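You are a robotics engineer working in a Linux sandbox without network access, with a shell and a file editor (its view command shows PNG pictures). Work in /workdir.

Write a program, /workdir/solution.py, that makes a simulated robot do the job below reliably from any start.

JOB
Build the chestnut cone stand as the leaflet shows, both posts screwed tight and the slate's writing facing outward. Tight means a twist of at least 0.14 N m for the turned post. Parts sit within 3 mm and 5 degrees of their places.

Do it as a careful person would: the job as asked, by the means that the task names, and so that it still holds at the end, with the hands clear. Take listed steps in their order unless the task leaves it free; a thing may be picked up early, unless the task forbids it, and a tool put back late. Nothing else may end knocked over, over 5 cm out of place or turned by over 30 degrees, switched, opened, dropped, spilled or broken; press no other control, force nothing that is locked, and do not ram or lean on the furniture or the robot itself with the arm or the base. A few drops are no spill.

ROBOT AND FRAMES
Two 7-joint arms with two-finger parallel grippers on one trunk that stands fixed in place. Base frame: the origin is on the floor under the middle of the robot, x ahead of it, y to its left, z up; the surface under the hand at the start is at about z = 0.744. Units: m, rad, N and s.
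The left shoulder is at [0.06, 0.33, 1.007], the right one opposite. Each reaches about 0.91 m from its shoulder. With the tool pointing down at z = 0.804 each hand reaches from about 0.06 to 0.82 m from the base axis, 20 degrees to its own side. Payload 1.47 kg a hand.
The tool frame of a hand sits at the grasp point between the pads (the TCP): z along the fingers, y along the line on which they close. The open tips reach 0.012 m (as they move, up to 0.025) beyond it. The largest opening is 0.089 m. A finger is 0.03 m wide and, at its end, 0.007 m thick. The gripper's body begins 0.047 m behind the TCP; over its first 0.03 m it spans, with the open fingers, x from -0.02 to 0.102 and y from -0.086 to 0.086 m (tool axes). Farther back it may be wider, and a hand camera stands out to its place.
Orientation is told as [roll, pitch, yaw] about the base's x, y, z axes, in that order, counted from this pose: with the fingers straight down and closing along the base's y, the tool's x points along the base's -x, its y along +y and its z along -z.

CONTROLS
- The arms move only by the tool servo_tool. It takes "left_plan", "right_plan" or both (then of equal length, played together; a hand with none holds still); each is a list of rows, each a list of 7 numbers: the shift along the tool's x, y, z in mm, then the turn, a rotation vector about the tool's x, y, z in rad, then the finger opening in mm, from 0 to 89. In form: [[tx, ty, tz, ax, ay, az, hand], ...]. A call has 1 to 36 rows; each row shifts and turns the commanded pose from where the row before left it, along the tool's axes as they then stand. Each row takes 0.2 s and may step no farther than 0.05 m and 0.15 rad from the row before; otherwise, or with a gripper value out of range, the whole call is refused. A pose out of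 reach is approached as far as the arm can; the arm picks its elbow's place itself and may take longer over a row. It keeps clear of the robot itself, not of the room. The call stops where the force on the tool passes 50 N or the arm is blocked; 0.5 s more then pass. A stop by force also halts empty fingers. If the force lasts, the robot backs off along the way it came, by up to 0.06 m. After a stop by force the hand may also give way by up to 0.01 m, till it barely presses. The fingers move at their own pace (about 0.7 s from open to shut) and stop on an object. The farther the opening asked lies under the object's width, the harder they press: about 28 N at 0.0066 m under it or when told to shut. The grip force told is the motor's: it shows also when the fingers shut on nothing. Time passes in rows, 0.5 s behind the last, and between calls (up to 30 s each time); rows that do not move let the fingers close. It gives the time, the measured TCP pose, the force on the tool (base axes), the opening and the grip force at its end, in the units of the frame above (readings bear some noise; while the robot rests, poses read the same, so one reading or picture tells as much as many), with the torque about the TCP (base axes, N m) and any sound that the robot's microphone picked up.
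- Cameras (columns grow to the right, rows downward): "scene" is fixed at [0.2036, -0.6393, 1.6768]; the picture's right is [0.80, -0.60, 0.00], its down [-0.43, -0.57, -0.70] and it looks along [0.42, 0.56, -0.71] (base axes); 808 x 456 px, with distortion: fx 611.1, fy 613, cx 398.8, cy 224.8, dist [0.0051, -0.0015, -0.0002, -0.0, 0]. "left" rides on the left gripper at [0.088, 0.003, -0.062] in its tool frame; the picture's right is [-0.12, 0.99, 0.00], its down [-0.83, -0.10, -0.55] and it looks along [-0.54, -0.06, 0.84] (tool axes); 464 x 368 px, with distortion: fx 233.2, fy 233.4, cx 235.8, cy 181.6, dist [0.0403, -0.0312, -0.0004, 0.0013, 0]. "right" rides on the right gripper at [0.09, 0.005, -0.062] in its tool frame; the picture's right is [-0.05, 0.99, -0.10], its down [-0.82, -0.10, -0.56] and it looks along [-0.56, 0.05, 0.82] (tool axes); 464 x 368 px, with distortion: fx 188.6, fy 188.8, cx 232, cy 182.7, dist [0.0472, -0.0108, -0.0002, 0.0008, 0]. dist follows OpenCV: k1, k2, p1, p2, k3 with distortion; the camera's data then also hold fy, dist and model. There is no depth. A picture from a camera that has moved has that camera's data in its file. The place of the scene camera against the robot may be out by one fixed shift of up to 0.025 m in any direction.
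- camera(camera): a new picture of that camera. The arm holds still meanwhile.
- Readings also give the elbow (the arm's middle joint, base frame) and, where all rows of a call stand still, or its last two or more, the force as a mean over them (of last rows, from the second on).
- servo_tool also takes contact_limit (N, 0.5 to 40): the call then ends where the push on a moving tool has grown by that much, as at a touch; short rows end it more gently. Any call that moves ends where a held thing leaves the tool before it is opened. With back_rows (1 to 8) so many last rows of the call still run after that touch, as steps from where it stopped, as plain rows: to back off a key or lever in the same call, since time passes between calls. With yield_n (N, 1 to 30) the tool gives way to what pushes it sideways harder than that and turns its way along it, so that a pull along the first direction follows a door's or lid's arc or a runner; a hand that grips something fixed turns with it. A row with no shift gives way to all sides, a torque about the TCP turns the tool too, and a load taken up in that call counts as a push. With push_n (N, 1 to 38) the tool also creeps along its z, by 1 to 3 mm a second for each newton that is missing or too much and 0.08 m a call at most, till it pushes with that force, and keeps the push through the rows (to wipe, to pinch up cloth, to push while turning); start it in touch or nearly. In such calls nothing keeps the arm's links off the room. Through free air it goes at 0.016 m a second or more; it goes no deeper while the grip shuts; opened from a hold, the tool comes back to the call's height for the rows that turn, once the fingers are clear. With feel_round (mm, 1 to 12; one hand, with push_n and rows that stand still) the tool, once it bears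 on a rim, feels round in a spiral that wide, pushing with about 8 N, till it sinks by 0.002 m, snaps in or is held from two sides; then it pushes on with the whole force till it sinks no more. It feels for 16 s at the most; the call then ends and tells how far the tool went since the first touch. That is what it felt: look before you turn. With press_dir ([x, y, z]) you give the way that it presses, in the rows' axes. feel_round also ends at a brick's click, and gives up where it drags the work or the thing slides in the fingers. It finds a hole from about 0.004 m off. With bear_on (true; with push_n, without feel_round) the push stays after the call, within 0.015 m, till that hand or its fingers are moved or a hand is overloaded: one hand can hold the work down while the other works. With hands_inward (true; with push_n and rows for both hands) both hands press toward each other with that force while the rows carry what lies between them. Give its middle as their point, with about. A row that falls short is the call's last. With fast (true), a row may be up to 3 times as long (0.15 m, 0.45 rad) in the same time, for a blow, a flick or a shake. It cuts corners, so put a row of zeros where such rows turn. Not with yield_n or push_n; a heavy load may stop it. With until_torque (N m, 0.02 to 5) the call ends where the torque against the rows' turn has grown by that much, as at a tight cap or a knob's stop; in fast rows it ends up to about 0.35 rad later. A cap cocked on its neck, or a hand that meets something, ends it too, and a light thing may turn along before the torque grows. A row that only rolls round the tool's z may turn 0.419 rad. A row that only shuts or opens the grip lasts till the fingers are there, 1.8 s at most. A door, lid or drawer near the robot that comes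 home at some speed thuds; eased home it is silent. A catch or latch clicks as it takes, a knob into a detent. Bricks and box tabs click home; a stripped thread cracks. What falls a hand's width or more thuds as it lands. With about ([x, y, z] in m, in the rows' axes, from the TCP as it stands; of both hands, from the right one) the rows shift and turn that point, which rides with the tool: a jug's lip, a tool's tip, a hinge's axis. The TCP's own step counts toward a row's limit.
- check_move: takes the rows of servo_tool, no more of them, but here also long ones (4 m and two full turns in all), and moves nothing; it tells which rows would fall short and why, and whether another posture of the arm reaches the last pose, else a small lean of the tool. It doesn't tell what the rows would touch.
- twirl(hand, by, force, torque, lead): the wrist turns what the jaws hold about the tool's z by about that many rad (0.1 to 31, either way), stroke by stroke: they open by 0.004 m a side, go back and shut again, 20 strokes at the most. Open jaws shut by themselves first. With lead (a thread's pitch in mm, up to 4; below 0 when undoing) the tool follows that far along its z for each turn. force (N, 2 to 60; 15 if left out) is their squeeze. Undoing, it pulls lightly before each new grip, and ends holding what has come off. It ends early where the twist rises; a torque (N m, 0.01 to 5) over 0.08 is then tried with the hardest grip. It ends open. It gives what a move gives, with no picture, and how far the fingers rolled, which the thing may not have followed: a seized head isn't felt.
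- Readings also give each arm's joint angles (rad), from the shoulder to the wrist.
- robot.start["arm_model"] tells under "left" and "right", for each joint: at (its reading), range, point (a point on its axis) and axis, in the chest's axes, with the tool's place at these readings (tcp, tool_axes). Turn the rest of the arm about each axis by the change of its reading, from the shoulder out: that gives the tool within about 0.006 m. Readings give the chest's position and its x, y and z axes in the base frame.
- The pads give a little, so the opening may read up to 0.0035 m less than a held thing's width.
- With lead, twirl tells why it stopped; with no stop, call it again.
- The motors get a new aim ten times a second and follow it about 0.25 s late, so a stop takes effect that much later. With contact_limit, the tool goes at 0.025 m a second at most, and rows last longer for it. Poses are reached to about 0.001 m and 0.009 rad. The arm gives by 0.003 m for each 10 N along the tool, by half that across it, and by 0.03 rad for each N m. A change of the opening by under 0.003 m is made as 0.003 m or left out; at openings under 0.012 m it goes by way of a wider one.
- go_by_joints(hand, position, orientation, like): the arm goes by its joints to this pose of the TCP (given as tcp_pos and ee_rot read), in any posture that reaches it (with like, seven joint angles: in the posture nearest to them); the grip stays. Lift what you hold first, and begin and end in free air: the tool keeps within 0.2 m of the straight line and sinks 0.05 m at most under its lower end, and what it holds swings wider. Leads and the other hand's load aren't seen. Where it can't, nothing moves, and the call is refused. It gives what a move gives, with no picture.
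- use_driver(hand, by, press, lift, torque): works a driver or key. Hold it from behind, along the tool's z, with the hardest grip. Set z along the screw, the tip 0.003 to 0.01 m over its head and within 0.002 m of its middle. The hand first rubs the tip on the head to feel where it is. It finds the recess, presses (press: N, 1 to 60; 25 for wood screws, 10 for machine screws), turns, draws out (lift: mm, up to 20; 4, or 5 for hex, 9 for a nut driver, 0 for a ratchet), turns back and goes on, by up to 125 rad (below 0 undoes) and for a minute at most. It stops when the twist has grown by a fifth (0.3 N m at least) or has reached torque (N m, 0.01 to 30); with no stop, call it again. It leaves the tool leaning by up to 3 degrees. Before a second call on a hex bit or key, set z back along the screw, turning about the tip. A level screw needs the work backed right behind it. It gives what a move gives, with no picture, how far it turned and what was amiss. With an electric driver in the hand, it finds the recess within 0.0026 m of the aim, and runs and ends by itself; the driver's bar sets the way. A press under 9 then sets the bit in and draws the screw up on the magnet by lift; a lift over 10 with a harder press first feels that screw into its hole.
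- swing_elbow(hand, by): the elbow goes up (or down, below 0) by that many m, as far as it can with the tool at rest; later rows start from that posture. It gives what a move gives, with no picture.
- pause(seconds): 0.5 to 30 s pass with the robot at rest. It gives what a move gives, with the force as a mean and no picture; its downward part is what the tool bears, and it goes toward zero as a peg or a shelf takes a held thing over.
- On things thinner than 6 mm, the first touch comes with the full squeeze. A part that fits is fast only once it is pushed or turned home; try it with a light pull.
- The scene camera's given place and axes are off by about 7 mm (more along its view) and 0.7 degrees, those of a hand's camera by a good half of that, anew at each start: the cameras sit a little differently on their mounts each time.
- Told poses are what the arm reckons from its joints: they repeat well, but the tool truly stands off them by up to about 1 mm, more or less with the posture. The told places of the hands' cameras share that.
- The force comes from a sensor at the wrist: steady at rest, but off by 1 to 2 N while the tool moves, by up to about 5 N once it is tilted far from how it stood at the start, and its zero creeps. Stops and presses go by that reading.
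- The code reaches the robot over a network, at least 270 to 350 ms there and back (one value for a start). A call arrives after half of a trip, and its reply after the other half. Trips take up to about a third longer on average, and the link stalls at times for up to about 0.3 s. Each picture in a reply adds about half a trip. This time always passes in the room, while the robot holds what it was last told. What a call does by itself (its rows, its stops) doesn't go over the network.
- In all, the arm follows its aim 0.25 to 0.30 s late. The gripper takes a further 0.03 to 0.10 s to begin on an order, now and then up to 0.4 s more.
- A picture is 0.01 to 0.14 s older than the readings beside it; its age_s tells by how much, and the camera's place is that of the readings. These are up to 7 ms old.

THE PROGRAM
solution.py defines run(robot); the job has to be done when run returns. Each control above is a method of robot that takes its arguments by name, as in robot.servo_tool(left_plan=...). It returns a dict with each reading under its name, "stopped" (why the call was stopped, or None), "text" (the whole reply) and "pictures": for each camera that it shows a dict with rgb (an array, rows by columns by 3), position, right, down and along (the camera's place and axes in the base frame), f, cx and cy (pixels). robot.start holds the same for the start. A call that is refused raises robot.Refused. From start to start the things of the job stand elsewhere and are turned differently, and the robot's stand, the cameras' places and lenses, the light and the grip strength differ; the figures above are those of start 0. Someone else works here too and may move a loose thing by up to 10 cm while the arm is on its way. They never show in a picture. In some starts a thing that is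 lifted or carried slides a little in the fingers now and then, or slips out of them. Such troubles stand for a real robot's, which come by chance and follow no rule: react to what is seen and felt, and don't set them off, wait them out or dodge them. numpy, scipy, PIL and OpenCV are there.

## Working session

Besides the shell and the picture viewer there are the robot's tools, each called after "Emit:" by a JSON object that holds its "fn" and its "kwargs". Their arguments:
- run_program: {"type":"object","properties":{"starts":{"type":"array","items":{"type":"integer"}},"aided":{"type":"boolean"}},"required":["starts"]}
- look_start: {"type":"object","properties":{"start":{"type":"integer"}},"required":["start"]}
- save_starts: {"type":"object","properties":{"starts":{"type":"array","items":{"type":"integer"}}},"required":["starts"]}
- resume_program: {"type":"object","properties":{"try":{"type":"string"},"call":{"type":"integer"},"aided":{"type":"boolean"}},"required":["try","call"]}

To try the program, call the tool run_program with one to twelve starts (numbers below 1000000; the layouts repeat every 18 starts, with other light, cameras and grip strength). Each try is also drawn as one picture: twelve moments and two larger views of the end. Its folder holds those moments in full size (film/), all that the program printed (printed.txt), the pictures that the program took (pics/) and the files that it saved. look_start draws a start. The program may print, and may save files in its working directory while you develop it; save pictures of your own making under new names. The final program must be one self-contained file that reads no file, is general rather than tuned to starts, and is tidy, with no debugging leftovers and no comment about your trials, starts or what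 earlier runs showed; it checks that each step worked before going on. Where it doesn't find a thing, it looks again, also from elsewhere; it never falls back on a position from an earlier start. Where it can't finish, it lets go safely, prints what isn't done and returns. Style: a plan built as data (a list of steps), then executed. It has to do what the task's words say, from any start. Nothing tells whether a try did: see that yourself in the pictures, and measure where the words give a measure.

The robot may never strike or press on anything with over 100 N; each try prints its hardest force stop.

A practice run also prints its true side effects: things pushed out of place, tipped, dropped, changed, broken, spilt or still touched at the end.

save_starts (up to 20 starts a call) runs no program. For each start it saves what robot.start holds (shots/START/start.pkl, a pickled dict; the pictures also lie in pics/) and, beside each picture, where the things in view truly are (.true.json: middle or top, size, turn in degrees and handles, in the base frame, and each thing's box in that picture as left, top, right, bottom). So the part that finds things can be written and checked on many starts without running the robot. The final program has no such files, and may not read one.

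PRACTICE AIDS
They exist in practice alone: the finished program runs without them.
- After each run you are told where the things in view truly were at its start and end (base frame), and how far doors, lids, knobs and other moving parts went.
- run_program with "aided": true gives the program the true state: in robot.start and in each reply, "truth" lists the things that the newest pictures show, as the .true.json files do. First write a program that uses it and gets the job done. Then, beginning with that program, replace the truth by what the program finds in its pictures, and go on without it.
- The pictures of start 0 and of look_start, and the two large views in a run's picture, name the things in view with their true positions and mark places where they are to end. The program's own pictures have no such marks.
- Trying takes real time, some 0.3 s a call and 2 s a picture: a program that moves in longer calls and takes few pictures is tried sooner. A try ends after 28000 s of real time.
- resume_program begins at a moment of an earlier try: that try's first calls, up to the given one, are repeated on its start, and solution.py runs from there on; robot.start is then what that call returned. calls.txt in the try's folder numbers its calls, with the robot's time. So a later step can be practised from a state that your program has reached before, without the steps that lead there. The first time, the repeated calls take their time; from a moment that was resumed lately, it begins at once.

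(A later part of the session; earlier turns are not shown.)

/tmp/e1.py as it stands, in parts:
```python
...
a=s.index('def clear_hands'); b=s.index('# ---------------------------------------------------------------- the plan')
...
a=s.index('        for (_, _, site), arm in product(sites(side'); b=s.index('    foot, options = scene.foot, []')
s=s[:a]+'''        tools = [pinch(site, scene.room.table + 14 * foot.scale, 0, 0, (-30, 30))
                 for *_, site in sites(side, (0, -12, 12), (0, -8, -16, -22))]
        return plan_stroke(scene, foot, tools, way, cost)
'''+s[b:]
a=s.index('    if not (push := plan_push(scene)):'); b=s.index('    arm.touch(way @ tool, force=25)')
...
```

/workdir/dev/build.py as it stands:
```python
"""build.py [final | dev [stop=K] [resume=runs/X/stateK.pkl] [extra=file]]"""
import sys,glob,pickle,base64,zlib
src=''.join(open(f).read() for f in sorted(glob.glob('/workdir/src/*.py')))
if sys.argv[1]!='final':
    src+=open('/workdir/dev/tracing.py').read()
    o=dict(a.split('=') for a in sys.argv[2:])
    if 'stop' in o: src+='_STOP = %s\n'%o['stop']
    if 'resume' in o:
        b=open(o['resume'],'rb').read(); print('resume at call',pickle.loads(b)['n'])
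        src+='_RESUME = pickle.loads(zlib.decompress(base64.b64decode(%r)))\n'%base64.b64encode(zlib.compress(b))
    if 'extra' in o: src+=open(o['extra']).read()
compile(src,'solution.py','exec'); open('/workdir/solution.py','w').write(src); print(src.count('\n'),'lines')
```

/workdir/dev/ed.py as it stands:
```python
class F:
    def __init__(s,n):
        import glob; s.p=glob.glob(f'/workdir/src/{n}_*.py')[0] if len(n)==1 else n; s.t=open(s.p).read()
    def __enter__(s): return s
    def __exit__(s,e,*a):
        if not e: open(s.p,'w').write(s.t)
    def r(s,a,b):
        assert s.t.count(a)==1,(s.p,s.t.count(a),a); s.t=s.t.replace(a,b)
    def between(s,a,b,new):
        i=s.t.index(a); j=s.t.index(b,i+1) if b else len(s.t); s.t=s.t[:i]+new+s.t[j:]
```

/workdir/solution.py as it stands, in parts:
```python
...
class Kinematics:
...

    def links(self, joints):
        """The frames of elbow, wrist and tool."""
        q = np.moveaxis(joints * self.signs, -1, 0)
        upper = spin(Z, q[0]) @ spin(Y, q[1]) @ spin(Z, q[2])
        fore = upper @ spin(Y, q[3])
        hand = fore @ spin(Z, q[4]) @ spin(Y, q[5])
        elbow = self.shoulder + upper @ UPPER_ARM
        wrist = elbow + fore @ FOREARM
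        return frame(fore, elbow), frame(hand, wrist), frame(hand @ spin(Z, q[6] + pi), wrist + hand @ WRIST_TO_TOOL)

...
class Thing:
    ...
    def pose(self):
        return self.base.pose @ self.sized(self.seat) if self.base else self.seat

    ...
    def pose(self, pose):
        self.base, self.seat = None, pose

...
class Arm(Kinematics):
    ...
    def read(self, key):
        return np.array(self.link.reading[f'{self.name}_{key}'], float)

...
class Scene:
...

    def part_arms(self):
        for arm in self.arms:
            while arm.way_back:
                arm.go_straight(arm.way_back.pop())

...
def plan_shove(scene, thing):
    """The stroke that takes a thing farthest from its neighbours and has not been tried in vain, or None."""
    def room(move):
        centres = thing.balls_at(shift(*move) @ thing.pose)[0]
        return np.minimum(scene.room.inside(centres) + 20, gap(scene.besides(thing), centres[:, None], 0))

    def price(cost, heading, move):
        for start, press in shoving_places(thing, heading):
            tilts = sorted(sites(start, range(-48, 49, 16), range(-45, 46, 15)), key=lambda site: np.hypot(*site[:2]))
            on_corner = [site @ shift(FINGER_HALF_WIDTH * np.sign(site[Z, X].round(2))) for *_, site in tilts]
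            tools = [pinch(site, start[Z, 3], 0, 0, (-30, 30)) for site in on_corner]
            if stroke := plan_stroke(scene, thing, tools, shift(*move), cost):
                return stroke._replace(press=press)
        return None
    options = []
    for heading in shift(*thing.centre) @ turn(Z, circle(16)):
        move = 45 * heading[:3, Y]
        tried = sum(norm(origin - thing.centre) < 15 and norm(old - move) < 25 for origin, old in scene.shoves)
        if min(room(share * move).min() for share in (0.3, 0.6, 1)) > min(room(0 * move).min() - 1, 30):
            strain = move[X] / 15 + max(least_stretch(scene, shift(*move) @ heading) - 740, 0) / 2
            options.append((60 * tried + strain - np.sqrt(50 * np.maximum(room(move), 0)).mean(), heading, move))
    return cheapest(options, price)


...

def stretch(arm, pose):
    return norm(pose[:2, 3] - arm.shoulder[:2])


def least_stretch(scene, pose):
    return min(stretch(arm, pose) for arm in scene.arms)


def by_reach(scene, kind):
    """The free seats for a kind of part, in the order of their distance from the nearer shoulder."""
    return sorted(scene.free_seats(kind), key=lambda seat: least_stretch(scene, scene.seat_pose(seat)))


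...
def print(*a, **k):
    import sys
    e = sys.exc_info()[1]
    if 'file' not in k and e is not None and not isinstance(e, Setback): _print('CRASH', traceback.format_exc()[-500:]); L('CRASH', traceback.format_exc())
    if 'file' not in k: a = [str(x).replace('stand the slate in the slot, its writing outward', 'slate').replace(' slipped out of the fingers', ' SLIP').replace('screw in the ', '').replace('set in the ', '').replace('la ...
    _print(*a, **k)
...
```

View /tmp/m2.jpg

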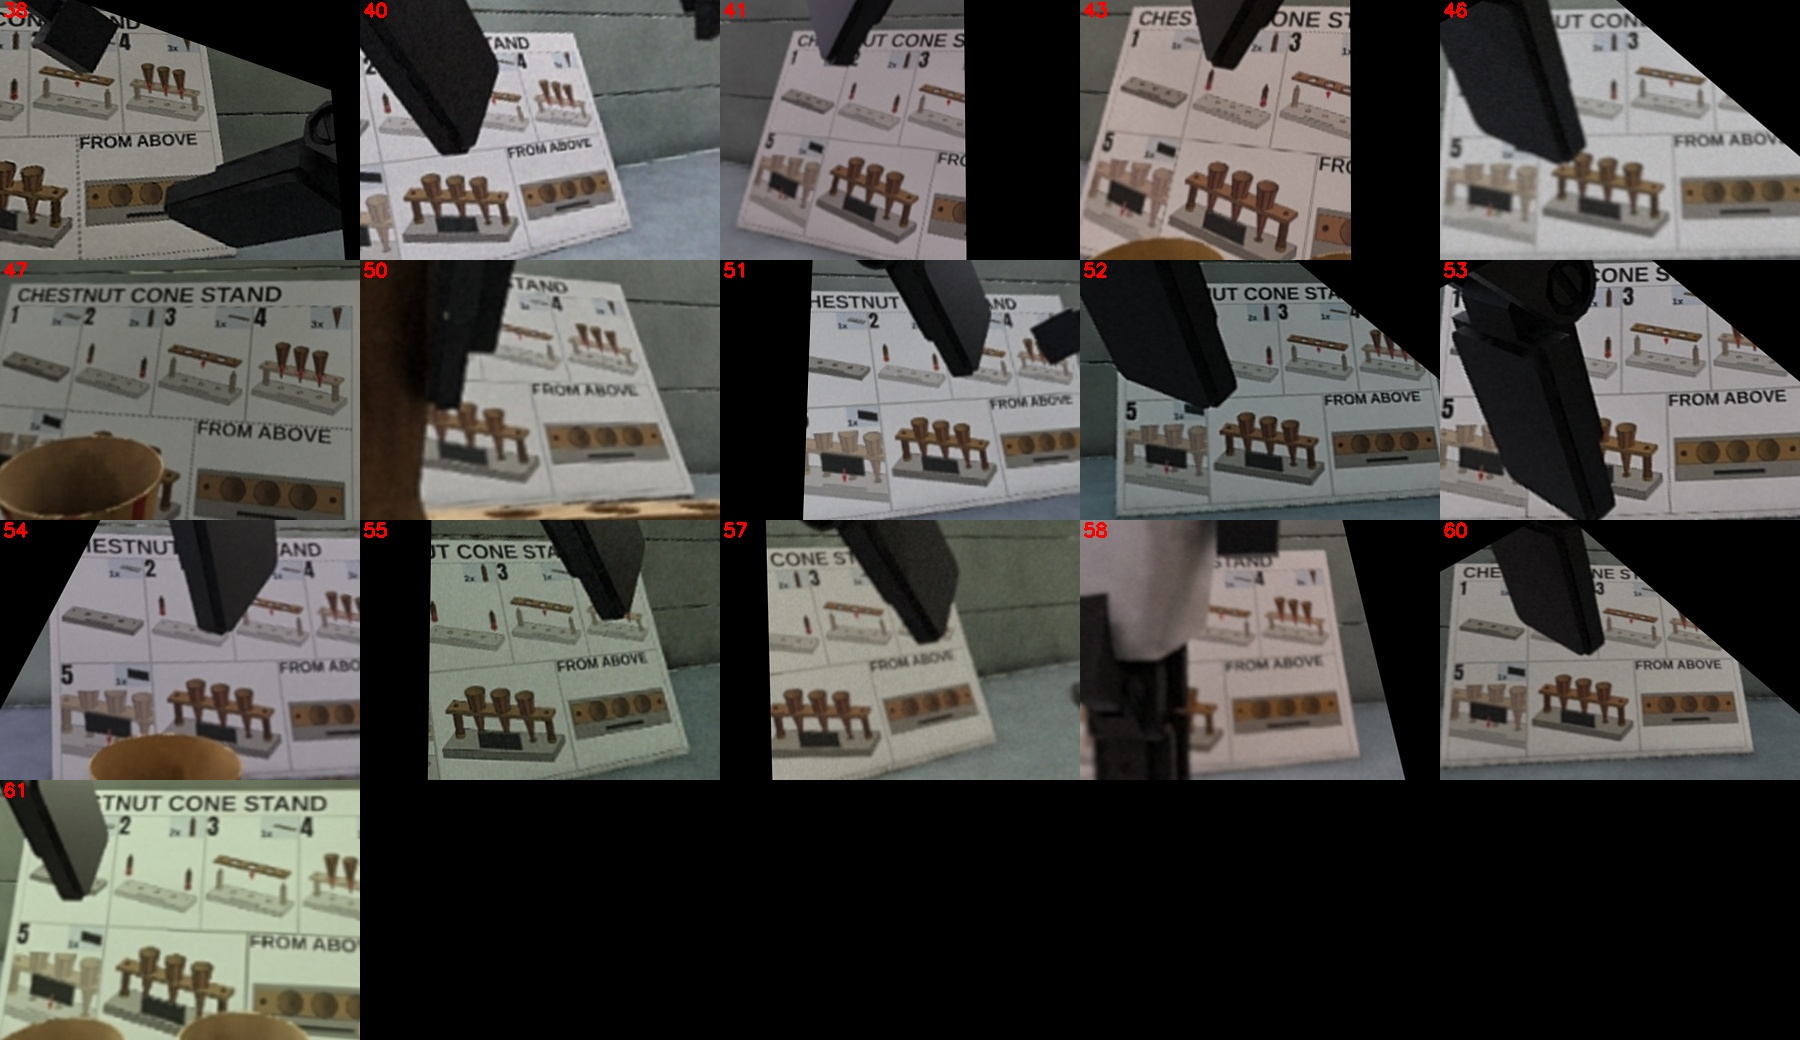

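```bash
cd /workdir/dev && PYTHONPATH=. python3 - <<'E'
from ed import F
import re
with F('g') as f:
    f.between("def stretch(arm, pose):","def by_reach","")
with F('a') as f:
    f.r("""    def links(self, joints):
""","""    def stretch(self, pose):
        \"\"\"How far a pose is from the shoulder, as seen from above.\"\"\"
        return norm(pose[:2, 3] - self.shoulder[:2])

    def links(self, joints):
""")
with F('e') as f:
    f.r("""    def part_arms(self):
""","""    def least_stretch(self, pose):
        return min(arm.stretch(pose) for arm in self.arms)

    def part_arms(self):
""")
for n in 'fg':
    with F(n) as f:
        f.t=f.t.replace('least_stretch(scene, ','scene.least_stretch(')
        f.t=re.sub(r'(?<![._])stretch\(([a-z.]+), ',r'\1.stretch(',f.t)
E
cd .. && grep -n "stretch" src/[fg]*.py | cut -c1-170; python3 dev/build.py final; awk 'length>120{print FILENAME":"FNR": "$0}' src/*.py; python3 -m pyflakes solution.py 2>&1 | head -3
python3 - <<'E'
import ast,re
s=open('/workdir/solution.py').read(); t=ast.parse(s)
names={n.name for n in ast.walk(t) if isinstance(n,(ast.FunctionDef,ast.ClassDef))}|{n.id for n in ast.walk(t) if isinstance(n,ast.Name) and isinstance(n.ctx,ast.Store)}|{n.attr for n in ast.walk(t) if isinstance(n,ast.Attribute) and isinstance(n.ctx,ast.Store)}|{a.asname or a.name for n in ast.walk(t) if isinstance(n,(ast.Import,ast.ImportFrom)) for a in n.names}
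used={n.id for n in ast.walk(t) if isinstance(n,ast.Name) and isinstance(n.ctx,ast.Load)}|{n.attr for n in ast.walk(t) if isinstance(n,ast.Attribute) and isinstance(n.ctx,ast.Load)}
print('unused',names-used)
for f in ast.walk(t):
    if isinstance(f,ast.FunctionDef):
        u={n.id for n in ast.walk(f) if isinstance(n,ast.Name) and isinstance(n.ctx,ast.Load)}
        d={a.arg for a in f.args.args}|{n.id for n in ast.walk(f) if isinstance(n,ast.Name) and isinstance(n.ctx,ast.Store)}
        if d-u-{'self','_'}: print(f.name,d-u-{'self','_'})
E
```

```text
src/f_handling.py:443:            strain = move[X] / 15 + max(scene.least_stretch(shift(*move) @ heading) - 740, 0) / 2
src/g_steps.py:13:    return sorted(scene.free_seats(kind), key=lambda seat: scene.least_stretch(scene.seat_pose(seat)))
src/g_steps.py:49:    arm = min(scene.arms, key=lambda arm: arm.stretch(scene.seat_pose(stud)))
src/g_steps.py:55:        spots = [spot for spot in scene.free_spots(60, None) if arm.stretch(shift(*spot)) < 660]
src/g_steps.py:118:        return max([686] + [scene.least_stretch(pose @ foot.sized(stud)) for stud in scene.free_seats(Post)])
src/g_steps.py:177:    reach = np.array([scene.least_stretch(end) for end in ends])
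src/g_steps.py:178:    for final, farthest, weight in ((True, 790, 2), (False, scene.least_stretch(start) - 20, 8)):
src/g_steps.py:296:        if side * pose[Y, Y] * np.sign(giver.shoulder[Y]) > 0.7 and giver.other.stretch(pose) < 640:
src/g_steps.py:307:    for giver in (arm for arm in scene.arms if arm.other.stretch(wrist) <= max(scene.least_stretch(wrist), 670)):
2283 lines
src/c_vision.py:162:         matches = [(view, thing, m) for view, thing in product(views, things) if (m := view.match(thing, others, reach))]
src/e_scene.py:149:         flat = any(np.allclose((shift(z=self.room.table) @ thing.sized(rest))[Z], thing.pose[Z]) for rest in thing.rests)
src/e_scene.py:242:         share, count = fit(thing, views, self.things, (3, 3, 3, 0.05, 0.05, 0.03) if thing.askew else (3, 3, 0, 0, 0, 0.03))
src/f_handling.py:19:     corners = place(site, grid([-FINGER_HALF_WIDTH, FINGER_HALF_WIDTH], [-1, 1], [0]) * [1, (opening + width) / 4 + 5, 1])
src/f_handling.py:79:         tip = corner @ shift(np.sign(pitch) * (chord / 2 - steep)) @ turn(Y, pitch) @ shift(-np.sign(pitch) * FINGER_HALF_WIDTH)
src/f_handling.py:80:         rows += [(4 * abs(pitch), tip @ shift(z=tip_length(width)) @ turn(Z, flip) @ DOWN, width + 16, width) for flip in (0, pi)]
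src/f_handling.py:106:             grasps.append(Grasp(cost, leaning @ tool, 30 + 1.7 * abs(lean), width, LIFT * (slate.pose @ leaning)[:3, Z]))
src/f_handling.py:353:         if is_down(arm, home, way, slack) or descend(arm, home, way, slack, 7 * bool(attempt)) or feel and arm.feel_in():
src/f_handling.py:378:     """Three of the spots near a wish as targets in a rest pose; a lying thing best has its lower end away from the robot."""
src/f_handling.py:383:     return [Target(0.2 * rank + (1 + np.cos(yaw)) * rest[X, Z], shift(*spot) @ turn(Z, yaw) @ thing.sized(rest), 45 * UP)
src/g_steps.py:242:     targets = [Target(drop / 12, scene.seat_pose(cup) @ shift(z=drop) @ turn(Z, yaw), (135 * scene.foot.scale - drop) * UP)
src/g_steps.py:333:     tops = scene.seat_pose(shift(0, -38, 70)) @ turn(X, radians(range(12, 27, 2))) @ shift(0, *-tips[1:]) @ inv(arm.hold)
python3.13: No module named pyflakes
unused {'run', '_'}
guesses {'score'}
probes {'rest'}
```

```bash
cd /workdir && wc -l src/*.py solution.py && awk 'length>120 {print FILENAME": "FNR": "length}' src/*.py && cat dev/mk.sh && cat dev/build.py
```

```text
   209 src/a_geometry.py
   274 src/b_things.py
   296 src/c_vision.py
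   298 src/d_arm.py
   265 src/e_scene.py
   483 src/f_handling.py
   458 src/g_steps.py
  2283 solution.py
  4566 total
src/c_vision.py: 162: 121
src/e_scene.py: 149: 121
src/e_scene.py: 242: 124
src/f_handling.py: 19: 122
src/f_handling.py: 79: 128
src/f_handling.py: 80: 130
src/f_handling.py: 106: 121
src/f_handling.py: 353: 121
src/f_handling.py: 378: 125
src/f_handling.py: 383: 121
src/g_steps.py: 242: 123
src/g_steps.py: 333: 121
cd /workdir/dev; export OMP_NUM_THREADS=1; n=$#; h=$(( (n+1)/2 )); timeout 560 python3 mock.py ${@:1:$h} > /tmp/m1.txt 2>&1 & [ $n -gt 1 ] && timeout 560 python3 mock.py ${@:$((h+1))} > /tmp/m2.txt 2>&1; wait; cat /tmp/m1.txt; [ $n -gt 1 ] && cat /tmp/m2.txt
"""build.py [final | dev [stop=K] [resume=runs/X/stateK.pkl] [extra=file]]"""
import sys,glob,pickle,base64,zlib
src=''.join(open(f).read() for f in sorted(glob.glob('/workdir/src/*.py')))
if sys.argv[1]!='final':
    src+=open('/workdir/dev/tracing.py').read()
    o=dict(a.split('=') for a in sys.argv[2:])
    if 'stop' in o: src+='_STOP = %s\n'%o['stop']
    if 'resume' in o:
        b=open(o['resume'],'rb').read(); print('resume at call',pickle.loads(b)['n'])
        src+='_RESUME = pickle.loads(zlib.decompress(base64.b64decode(%r)))\n'%base64.b64encode(zlib.compress(b))
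    if 'extra' in o: src+=open(o['extra']).read()
compile(src,'solution.py','exec'); open('/workdir/solution.py','w').write(src); print(src.count('\n'),'lines')
```

```bash
cd /workdir && cat src/g_steps.py
```

```text
# ---------------------------------------------------------------- the steps

TIGHT = 0.2  # N m
FINGER_ROOM = 7.0  # between the shut fingers and a side that they are to push
FINGER_THICKNESS = 11.0
THREAD = 5.0  # how far a post sinks while it is screwed in


def by_reach(scene, kind):
    """The free seats for a kind of part, in the order of their distance from the nearer shoulder."""
    return sorted(scene.free_seats(kind), key=lambda seat: scene.least_stretch(scene.seat_pose(seat)))


def at_a_seat(scene, kind, within):
    """A part that stands at a free seat but does not count as fitted, and that seat."""
    pairs = ((thing, seat) for thing, seat in product(scene.loose(kind), scene.free_seats(kind))
             if apart(thing.pose, scene.seat_pose(seat))[0] < within and thing.pose[Z, Z] > 0.95)
    return next(pairs, (None, None))


def is_seated(scene, thing, seat, views):
    """Measures a part against its seat, and counts it as fitted if it is there."""
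    fit(scene.foot, views, scene.things, spread=(3, 3, 0, 0, 0, 0.03))
    thing.pose = goal = scene.seat_pose(seat)
    middle = thing.centre
    share, _ = fit(thing, views, scene.things, thing.play_in_seat, goal)
    if share > 0.5 and norm(thing.centre - middle) < 3.5 and apart(goal, thing.pose)[1] < thing.slant:
        thing.base, thing.seat = scene.foot, seat
    return thing.base is scene.foot


def both_sides(scene, thing):
    return [scene.inspect(thing, way * scene.foot.pose[:3, Y], 0.8) for way in (1, -1)]


def check_seated(scene, thing, seat, lookers=()):
    """Checks a part in its seat from where the hands are and, in doubt, from both sides of the stand."""
    if lookers and is_seated(scene, thing, seat, [arm.look() for arm in lookers]):
        return
    scene.clear_hands()
    if not is_seated(scene, thing, seat, both_sides(scene, thing)):
        raise Setback(f'the {thing.name} does not sit in its place')


def stand_post(scene, stud):
    """Stands a post on its brass end, where the hand that is to screw it in can take it from above."""
    arm = min(scene.arms, key=lambda arm: arm.stretch(scene.seat_pose(stud)))
    for _ in range(4):
        standing = [post for post in scene.loose(Post) if post.pose[Z, Z] > 0.9]
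        if standing:
            return standing[0]
        wish = (560, 0.7 * scene.seat_pose(stud)[Y, 3] + 0.3 * arm.shoulder[Y])
        spots = [spot for spot in scene.free_spots(60, None) if arm.stretch(shift(*spot)) < 660]
        targets = table_targets(scene.foot, np.eye(4), spots, wish)
        taker = take(scene, lambda: plan_transfer(scene.arms, next_parts(scene, Post), post_side_grasps, targets))
        if taker:
            put_down(scene, taker, targets)
        else:
            make_handy(scene, Post, post_side_grasps)
    raise Setback('no post could be stood up')


def reach_post(scene, post):
    """Puts the open fingers round a post that stands on its stud, and gives that arm."""
    def price(cost, arm, thing, grasp, joints):
        picking = plan_picking(arm, thing, grasp, joints)
        return picking and Transfer(cost + picking[0], arm, thing, grasp, picking[1])
    if not (transfer := reach_for(scene, lambda: cheapest(reachable(scene.arms, [post], post_top_grasps), price))):
        raise Setback('no hand gets at the post')
    return transfer.arm


def screw_down(arm):
    """Turns the post between the fingers until it is tight, and draws the hand up off it."""
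    for _ in range(3):
        stopped = arm.command('twirl', hand=arm.name, by=25.0, force=15.0, lead=1.0, torque=TIGHT) or ''
        arm.opening = arm.width
        if stopped:
            break
    arm.grip(50)
    arm.move(shift(z=75) @ arm.aim)
    if 'twist' not in stopped:
        raise Setback('the post did not come tight')


def fit_post(scene):
    post, stud = at_a_seat(scene, Post, 9)
    if post:
        arm = reach_post(scene, post)
    else:
        stud = by_reach(scene, Post)[0]
        post = stand_post(scene, stud)
        start = scene.seat_pose(stud @ shift(z=THREAD))
        targets = [Target(0, start @ turn(Z, yaw), 40 * UP) for yaw in circle(12)]
        if not (arm := take(scene, lambda: plan_transfer(scene.arms, [post], post_top_grasps, targets))):
            raise Setback('no hand can bring the post to its stud')
        set_in(scene, arm, targets, play=1.5, feel=True)
        arm.other.park()
        post.pose, arm.held = start, None
    screw_down(arm)
    check_seated(scene, post, stud, [arm])


def slides_freely(scene, thing, poses, length, width):
    """Whether a flat thing can be slid through these poses without meeting another one or leaving the table."""
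    along, across = np.linspace(-length / 2, length / 2, 23), np.linspace(-width / 2, width / 2, 7)
    rims = place(poses, thing.scale * np.vstack([grid(along, across[::6], [10]), grid(along[::22], across, [10])]))
    room = gap([other for other in scene.things if thing not in (other, other.base)] + [scene.room], rims, 0)
    on_table = scene.room.inside(poses[-1, :3, 3], overhang=-100) > 0
    return on_table and (room >= np.minimum(room[0] - 1 + np.arange(len(room)), 6)).all()


def plan_push(scene):
    """How to push the foot by one of its sides until a hand can work above each free stud; None if it is to stay."""
    def strain(pose):
        return max([686] + [scene.least_stretch(pose @ foot.sized(stud)) for stud in scene.free_seats(Post)])

    def price(cost, side, way):
        if not slides_freely(scene, foot, line(foot.pose, way @ foot.pose, 5), 340, 115):
            return None
        tools = [pinch(site, scene.room.table + 14 * foot.scale, 0, 0, (-30, 30))
                 for *_, site in sites(side, (0, -12, 12), (0, -8, -16, -22))]
        return plan_stroke(scene, foot, tools, way, cost)
    foot, options = scene.foot, []
    if strain(foot.pose) < 698:
        return None
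    for (yaw, half), length in product(zip(circle(4), (57.5, 170) * 2), range(5, 130, 5)):
        side = foot.pose @ turn(Z, yaw) @ shift(0, -half * foot.scale - FINGER_ROOM - FINGER_THICKNESS, 24 * foot.scale)
        gain = strain(foot.pose) - strain(shift(*length * side[:3, Y]) @ foot.pose) - length / 15
        if gain > 3:
            options.append((-gain, side, shift(*(length + FINGER_ROOM) * side[:3, Y])))
    return cheapest(options, price)


def push_foot(scene):
    if not (stroke := plan_push(scene)):
        return
    arm, tool, way = stroke.arm, stroke.tool, stroke.way
    begin_stroke(scene, scene.foot, stroke, play=4)
    arm.touch(way @ tool, force=25)
    slack = shift(*-FINGER_ROOM * unit(way[:3, 3]))
    scene.foot.pose = slack @ shift(*(arm.pose - tool)[:2, 3]) @ scene.foot.pose
    arm.move(slack @ arm.aim @ HOVER, step=10)
    arm.grip(OPEN)
    refind(scene, scene.foot, arm)


def rail_targets(scene):
    return [Target(0, scene.seat_pose(Rail.seats[0]) @ turn(Z, yaw), 45 * UP) for yaw in (0, pi)]


def plan_slide(scene, rail):
    """A transfer and an end pose for sliding the rail over the table.

    It is the shortest slide after which the rail can be gripped firmly or, failing that, one that brings it nearer.
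    """
    def can_be_taken(end):
        rail.pose = end
        onward = plan_transfer(scene.arms, [rail], rail_grasps, rail_targets(scene))
        rail.pose = start
        return onward

    def slider(end):
        for (cost, arm, _, grasp, joints), picking in grips:
            tools = line(start, end, 10, 0.06) @ grasp.pose
            path = arm.servo_path(joints, np.concatenate([tools, line(tools[-1], tools[-1] @ BACK, 20)]))
            if path is not None and arm.clearance(path, hand_balls(grasp.opening), scene.besides(rail)).min() > 3:
                return Transfer(cost, arm, rail, grasp, picking[1])
        return None
    start, pivot = rail.pose, shift(*rail.centre)
    grips = sorted(reachable(scene.arms, [rail], rail_sliding_grasps), key=lambda option: option[0])
    grips = [(option, picking) for option in grips if (picking := plan_picking(*option[1:]))]
    moves = grid(range(-240, 21, 15), range(-300, 301, 25), [0], [0], [0], radians(range(-45, 46, 9)))
    ends, length = pivot @ nudge(moves) @ inv(pivot) @ start, norm(moves * [1, 1, 0, 0, 0, 200], axis=1)
    reach = np.array([scene.least_stretch(end) for end in ends])
    for final, farthest, weight in ((True, 790, 2), (False, scene.least_stretch(start) - 20, 8)):
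        order = np.argsort(length + weight * np.maximum(reach - 700, 0))
        for end in ends[order[(reach < farthest)[order] & (length > 20)[order]]]:
            if slides_freely(scene, rail, line(start, end, 10, 0.06), 330, 58):
                if all(can_be_taken(shift(miss) @ end) for miss in (10, -4) * final) and (transfer := slider(end)):
                    return transfer, end
    return None, None


def refind(scene, thing, arm):
    """Sees where a thing has got to after this arm has slid it."""
    views = [arm.look(), scene.inspect(thing, (-1, 0, 0), 0.3)]
    if fit(thing, views, scene.things, reaches=(16, 12, 9, 6, 3, 2, 1.5))[0] < 0.6:
        scene.forget(thing)
        raise Setback(f'the {thing.name} did not go where it was slid')


def slide_rail(scene, rail):
    transfer, end = plan_slide(scene, rail)
    if not transfer:
        return shove(scene, [rail])
    arm, grasp = reach_for(scene, lambda: transfer).arm, transfer.grasp
    arm.grip(grasp.width + 3)
    grasp_firmly(arm, rail, grasp.width)
    poses = line(rail.pose, end, 5, 0.03)
    arm.follow(shift(z=1) @ poses @ grasp.pose, contact_limit=15.0)
    rail.pose = poses[apart(arm.pose, poses @ grasp.pose)[0].argmin()]
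    arm.grip(grasp.opening)
    arm.withdraw()
    return refind(scene, rail, arm)


def sits_already(scene, kind):
    """Whether a part that does not count as fitted turns out to be in its seat."""
    thing, seat = at_a_seat(scene, kind, 8)
    with suppress(Setback):
        if thing:
            check_seated(scene, thing, seat)
    return thing and thing.base is scene.foot


def fit_rail(scene):
    def plan():
        transfer = plan_transfer(scene.arms, [rail], rail_grasps, rail_targets(scene))
        return None if transfer and choosy and transfer.grasp.cost >= 1.6 else transfer
    if sits_already(scene, Rail):
        return
    for attempt in range(3):
        rail = next_parts(scene, Rail)[0]
        choosy = attempt == 0 and rail.pose[Z, 3] < scene.room.table + 3
        if arm := take(scene, plan):
            break
        slide_rail(scene, rail)
    else:
        raise Setback('the rail did not come into reach')
    lookers = set_in(scene, arm, rail_targets(scene), play=5)
    check_seated(scene, let_go(arm), Rail.seats[0], lookers)


def fit_cone(scene):
    if sits_already(scene, Cone):
        return
    cone, cup = at_a_seat(scene, Cone, 35)
    cup = cup if cone else by_reach(scene, Cone)[-1]
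    targets = [Target(drop / 12, scene.seat_pose(cup) @ shift(z=drop) @ turn(Z, yaw), (135 * scene.foot.scale - drop) * UP)
               for yaw, drop in product(circle(24), (0, 10, 20))]
    for _ in range(3):
        cones = [cone] if cone else next_parts(scene, Cone)
        if arm := take(scene, lambda: plan_transfer(scene.arms, cones, cone_grasps, targets)):
            break
        make_handy(scene, Cone, cone_grasps)
    else:
        raise Setback('no cone can be brought to the rail')
    lookers = set_in(scene, arm, targets, play=2.5)
    check_seated(scene, let_go(arm), cup, lookers)


def writing_on(scene, slate, side):
    """Looks at a face of the slate: 0 if it is blank, 1 or -1 if the writing's top is toward z or -z, None if hidden.

    The writing is a white word above a yellow price.
    """
    view = scene.inspect(slate, side * slate.pose[:3, Y], 0.8 * norm(slate.pose[:2, Y]))
    scene.confirm(slate, [view])
    points = grid(np.linspace(-50, 50, 51), [3.5 * side], np.linspace(15, 45, 16))
    spots = place(slate.pose, points * slate.scale)
    sight = unit(view.eye - spots)
    seen = view.shows(spots) & ~meets(scene.besides(slate), spots, sight)
    if seen.mean() < 0.6 or np.mean(sight @ slate.pose[:3, Y]) * side < 0.3:
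        return None
    pixels, heights = view.project(spots[seen])[0], points[seen, Z]
    light, yellow = sample(view.light, pixels), sample(view.warmth, pixels) > 0.2
    chalk = light > np.percentile(light, 20) + 0.08
    if np.mean(chalk & yellow) < 0.04:
        return 0
    return 1 if np.sum(chalk * np.where(yellow, -1, 1) * (heights - 30)) > 0 else -1


def read_slate(scene, slate, side):
    """Looks at a face of the slate, and tells whether that shows where the writing is.

    If so, the slate's frame is turned so that the writing stands upright on its side of -y.
    """
    top = writing_on(scene, slate, side)
    in_holder = slate.pose[Z, Z] > 0.9 and gap(scene.all(Holder), slate.pose[None, :3, 3], 0) < 6
    if top == 0 and in_holder:
        side, top = -side, 1
    if top:
        over = shift(z=60 * slate.scale) @ turn(Y, pi) if top < 0 else np.eye(4)
        slate.seat = slate.seat @ turn(Z, pi * (side > 0)) @ over
    return bool(top)


def meeting_targets(scene, giver, slate, side):
    """The slate upright in the air between the arms, with this side of it toward the giver's own."""
    targets = []
    for x, y, height, yaw in grid((420, 500, 580), range(-180, 181, 90), (100, 170, 240), circle(12)):
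        pose = shift(x, y, scene.room.table + height) @ turn(Z, yaw)
        if side * pose[Y, Y] * np.sign(giver.shoulder[Y]) > 0.7 and giver.other.stretch(pose) < 640:
            if gap(scene.besides(slate), pose[None, :3, 3], 0) > 80:
                targets.append(Target(height / 100 + (580 - x) / 300 + abs(y - slate.centre[Y]) / 400, pose, 5 * UP))
    return targets


def hold_slate_up(scene, slate):
    """One hand takes a slate that lies flat by its edges and holds it upright, for the other to take over."""
    wrist = slate_targets(scene)[-1].pose @ shift(z=310)
    known = read_slate(scene, slate, np.sign(slate.pose[Z, Y]))
    upper = np.sign(slate.pose[Z, Y])
    for giver in (arm for arm in scene.arms if arm.other.stretch(wrist) <= max(scene.least_stretch(wrist), 670)):
        targets = meeting_targets(scene, giver, slate, upper)
        if take(scene, lambda: plan_transfer([giver], [slate], slate_edge_grasps, targets)):
            bring(giver, targets)
            check_hold(scene, giver, [giver.look()])
            if not (known or read_slate(scene, slate, -upper) or read_slate(scene, slate, upper)):
                raise Setback('the writing on the slate could not be seen')
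            giver.hold = inv(giver.pose) @ slate.pose
            if slate.pose[Z, Z] < 0.95:
                bring(giver, meeting_targets(scene, giver, slate, -np.sign(giver.hold[Z, Y])))
            giver.claim = []
            return True
    return False


def slate_targets(scene):
    """The slate with its lower edge in the slot's mouth, leaning outward so that the hand clears rail and cones."""
    poses = [(lean, scene.seat_pose(shift(0, -39.5, 19)) @ turn(X, radians(lean))) for lean in range(6, 25, 3)]
    return [Target(lean / 15 + (lean > 21), pose, 40 * pose[:3, Z]) for lean, pose in poses]


def right_slate(scene, arm):
    """Loosens the grip and draws the fingers up and inward, so that the slate comes upright and sinks into the slot."""
    slate, arm.held = arm.held, None
    arm.grip(13)
    tips = place(inv(arm.hold), [[0, 0, tip_length(13)]])[0]
    tops = scene.seat_pose(shift(0, -38, 70)) @ turn(X, radians(range(12, 27, 2))) @ shift(0, *-tips[1:]) @ inv(arm.hold)
    balls = hand_balls(13)
    top = tops[np.minimum(gap(arm.obstacles(slate), place(tops, balls[:, :3]), balls[:, 3]), 7).argmax()]
    arm.move(top, step=3)
    arm.grip(10)
    arm.move(shift(z=8) @ top, step=1)
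    arm.withdraw()
    slate.pose = scene.seat_pose(Slate.seats[0])


def check_writing(scene, slate):
    if writing_on(scene, slate, -1) in (0, -1):
        slate.pose = slate.pose @ turn(Z, pi)
        raise Setback('the writing does not face outward')


def fit_slate(scene):
    """Brings the slate to the slot, unless it leans in there already, and sets it upright."""
    def plan():
        return plan_transfer([arm for arm in scene.arms if not arm.held], [slate], slate_grasps, slate_targets(scene))
    slate = next_parts(scene, Slate)[0]
    with suppress(Setback):
        if sits_already(scene, Slate):
            return check_writing(scene, slate)
    if abs(slate.pose[Z, Z]) > 0.7:
        near = -1 if slate.pose[X, Y] > 0 else 1
        if not (read_slate(scene, slate, near) or read_slate(scene, slate, -near)):
            raise Setback('the writing on the slate could not be seen')
    elif not hold_slate_up(scene, slate):
        return make_handy(scene, Slate, slate_edge_grasps)
    distance, lean = apart(scene.seat_pose(Slate.seats[0]), slate.pose)
    if distance < 3 and 0.11 < lean < 0.3 and (transfer := reach_for(scene, plan)):
        arm = transfer.arm
        arm.held, arm.hold = slate, hold_of(slate, transfer.grasp)
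    elif arm := take(scene, plan):
        set_in(scene, arm, slate_targets(scene), play=1.2)
    else:
        return shove(scene, [slate])
    right_slate(scene, arm)
    check_seated(scene, slate, Slate.seats[0])
    return check_writing(scene, slate)


def look_over(scene):
    """Checks from both sides that the parts which only rest in their seats are still there."""
    scene.clear_hands()
    views = both_sides(scene, scene.fitted(Rail)[0])
    for thing in scene.fitted(Rail) + scene.fitted(Cone) + scene.fitted(Slate):
        share, count = agreement(thing, views, scene.things, 3)
        if count > 20 and share < 0.5:
            check_seated(scene, thing, thing.seat)
    scene.looked_over = True


# ---------------------------------------------------------------- the plan

def has(kind, count):
    return lambda scene: len(scene.fitted(kind)) >= count


Step = namedtuple('Step', 'name action done')

PLAN = [
    Step('find the parts', Scene.learn, lambda scene: scene.things),
    Step('bring the foot into reach', push_foot, lambda scene: scene.things and not plan_push(scene)),
    Step('screw in the first post', fit_post, has(Post, 1)),
    Step('screw in the second post', fit_post, has(Post, 2)),
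    Step('lay the rail on the posts', fit_rail, has(Rail, 1)),
    Step('set in the first cone', fit_cone, has(Cone, 1)),
    Step('set in the second cone', fit_cone, has(Cone, 2)),
    Step('set in the third cone', fit_cone, has(Cone, 3)),
    Step('stand the slate in the slot, its writing outward', fit_slate, has(Slate, 1)),
    Step('look the stand over', look_over, lambda scene: scene.looked_over),
    Step('take the hands clear', Scene.clear_hands, lambda scene: all(arm.parked for arm in scene.arms)),
]
ATTEMPTS = 14


def put_back(scene, arm):
    """Leaves the held thing where it was taken, else on a free spot, else on what is right under it."""
    thing = arm.held
    spare = table_targets(thing, thing.rests[0], scene.free_spots(110, thing), (540, 0))
    try:
        put_down(scene, arm, [arm.source._replace(cost=-3)] + spare)
    except Setback:
        if arm.held:
            arm.touch(shift(z=scene.room.table - arm.aim[Z, 3]) @ arm.aim)
            let_go(arm)


def free_hands(scene):
    """Puts down whatever is still held, and takes the hands up and away."""
    for arm in sorted(scene.arms, key=lambda arm: bool(arm.held)):
        if arm.held:
            put_back(scene, arm)
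        if arm.clearance(arm.joints, arm.tool_balls(), scene.things) < 15:
            arm.grip(max(arm.opening, arm.width + 8))
            arm.withdraw()
    scene.clear_hands()


def carry_out(scene, step, look_first):
    """Tries a step, after a fresh look at the table if need be; tells whether it went through."""
    try:
        if look_first:
            free_hands(scene)
            if scene.things:
                scene.relearn()
        step.action(scene)
    except Exception as trouble:  # whatever it is, the hands must not be left holding something
        print(f'{step.name}: {trouble}')
        return False
    return True


def run(robot):
    scene, attempts, went_well = Scene(robot), Counter(), True
    while open_steps := [step for step in PLAN if not step.done(scene)]:
        attempts[open_steps[0]] += 1
        if attempts[open_steps[0]] > ATTEMPTS:
            with suppress(Setback):
                free_hands(scene)
            print('Not done:', '; '.join(step.name for step in PLAN if not step.done(scene)))
            return
        went_well = carry_out(scene, open_steps[0], look_first=not went_well)
    print('The stand is built.')
```

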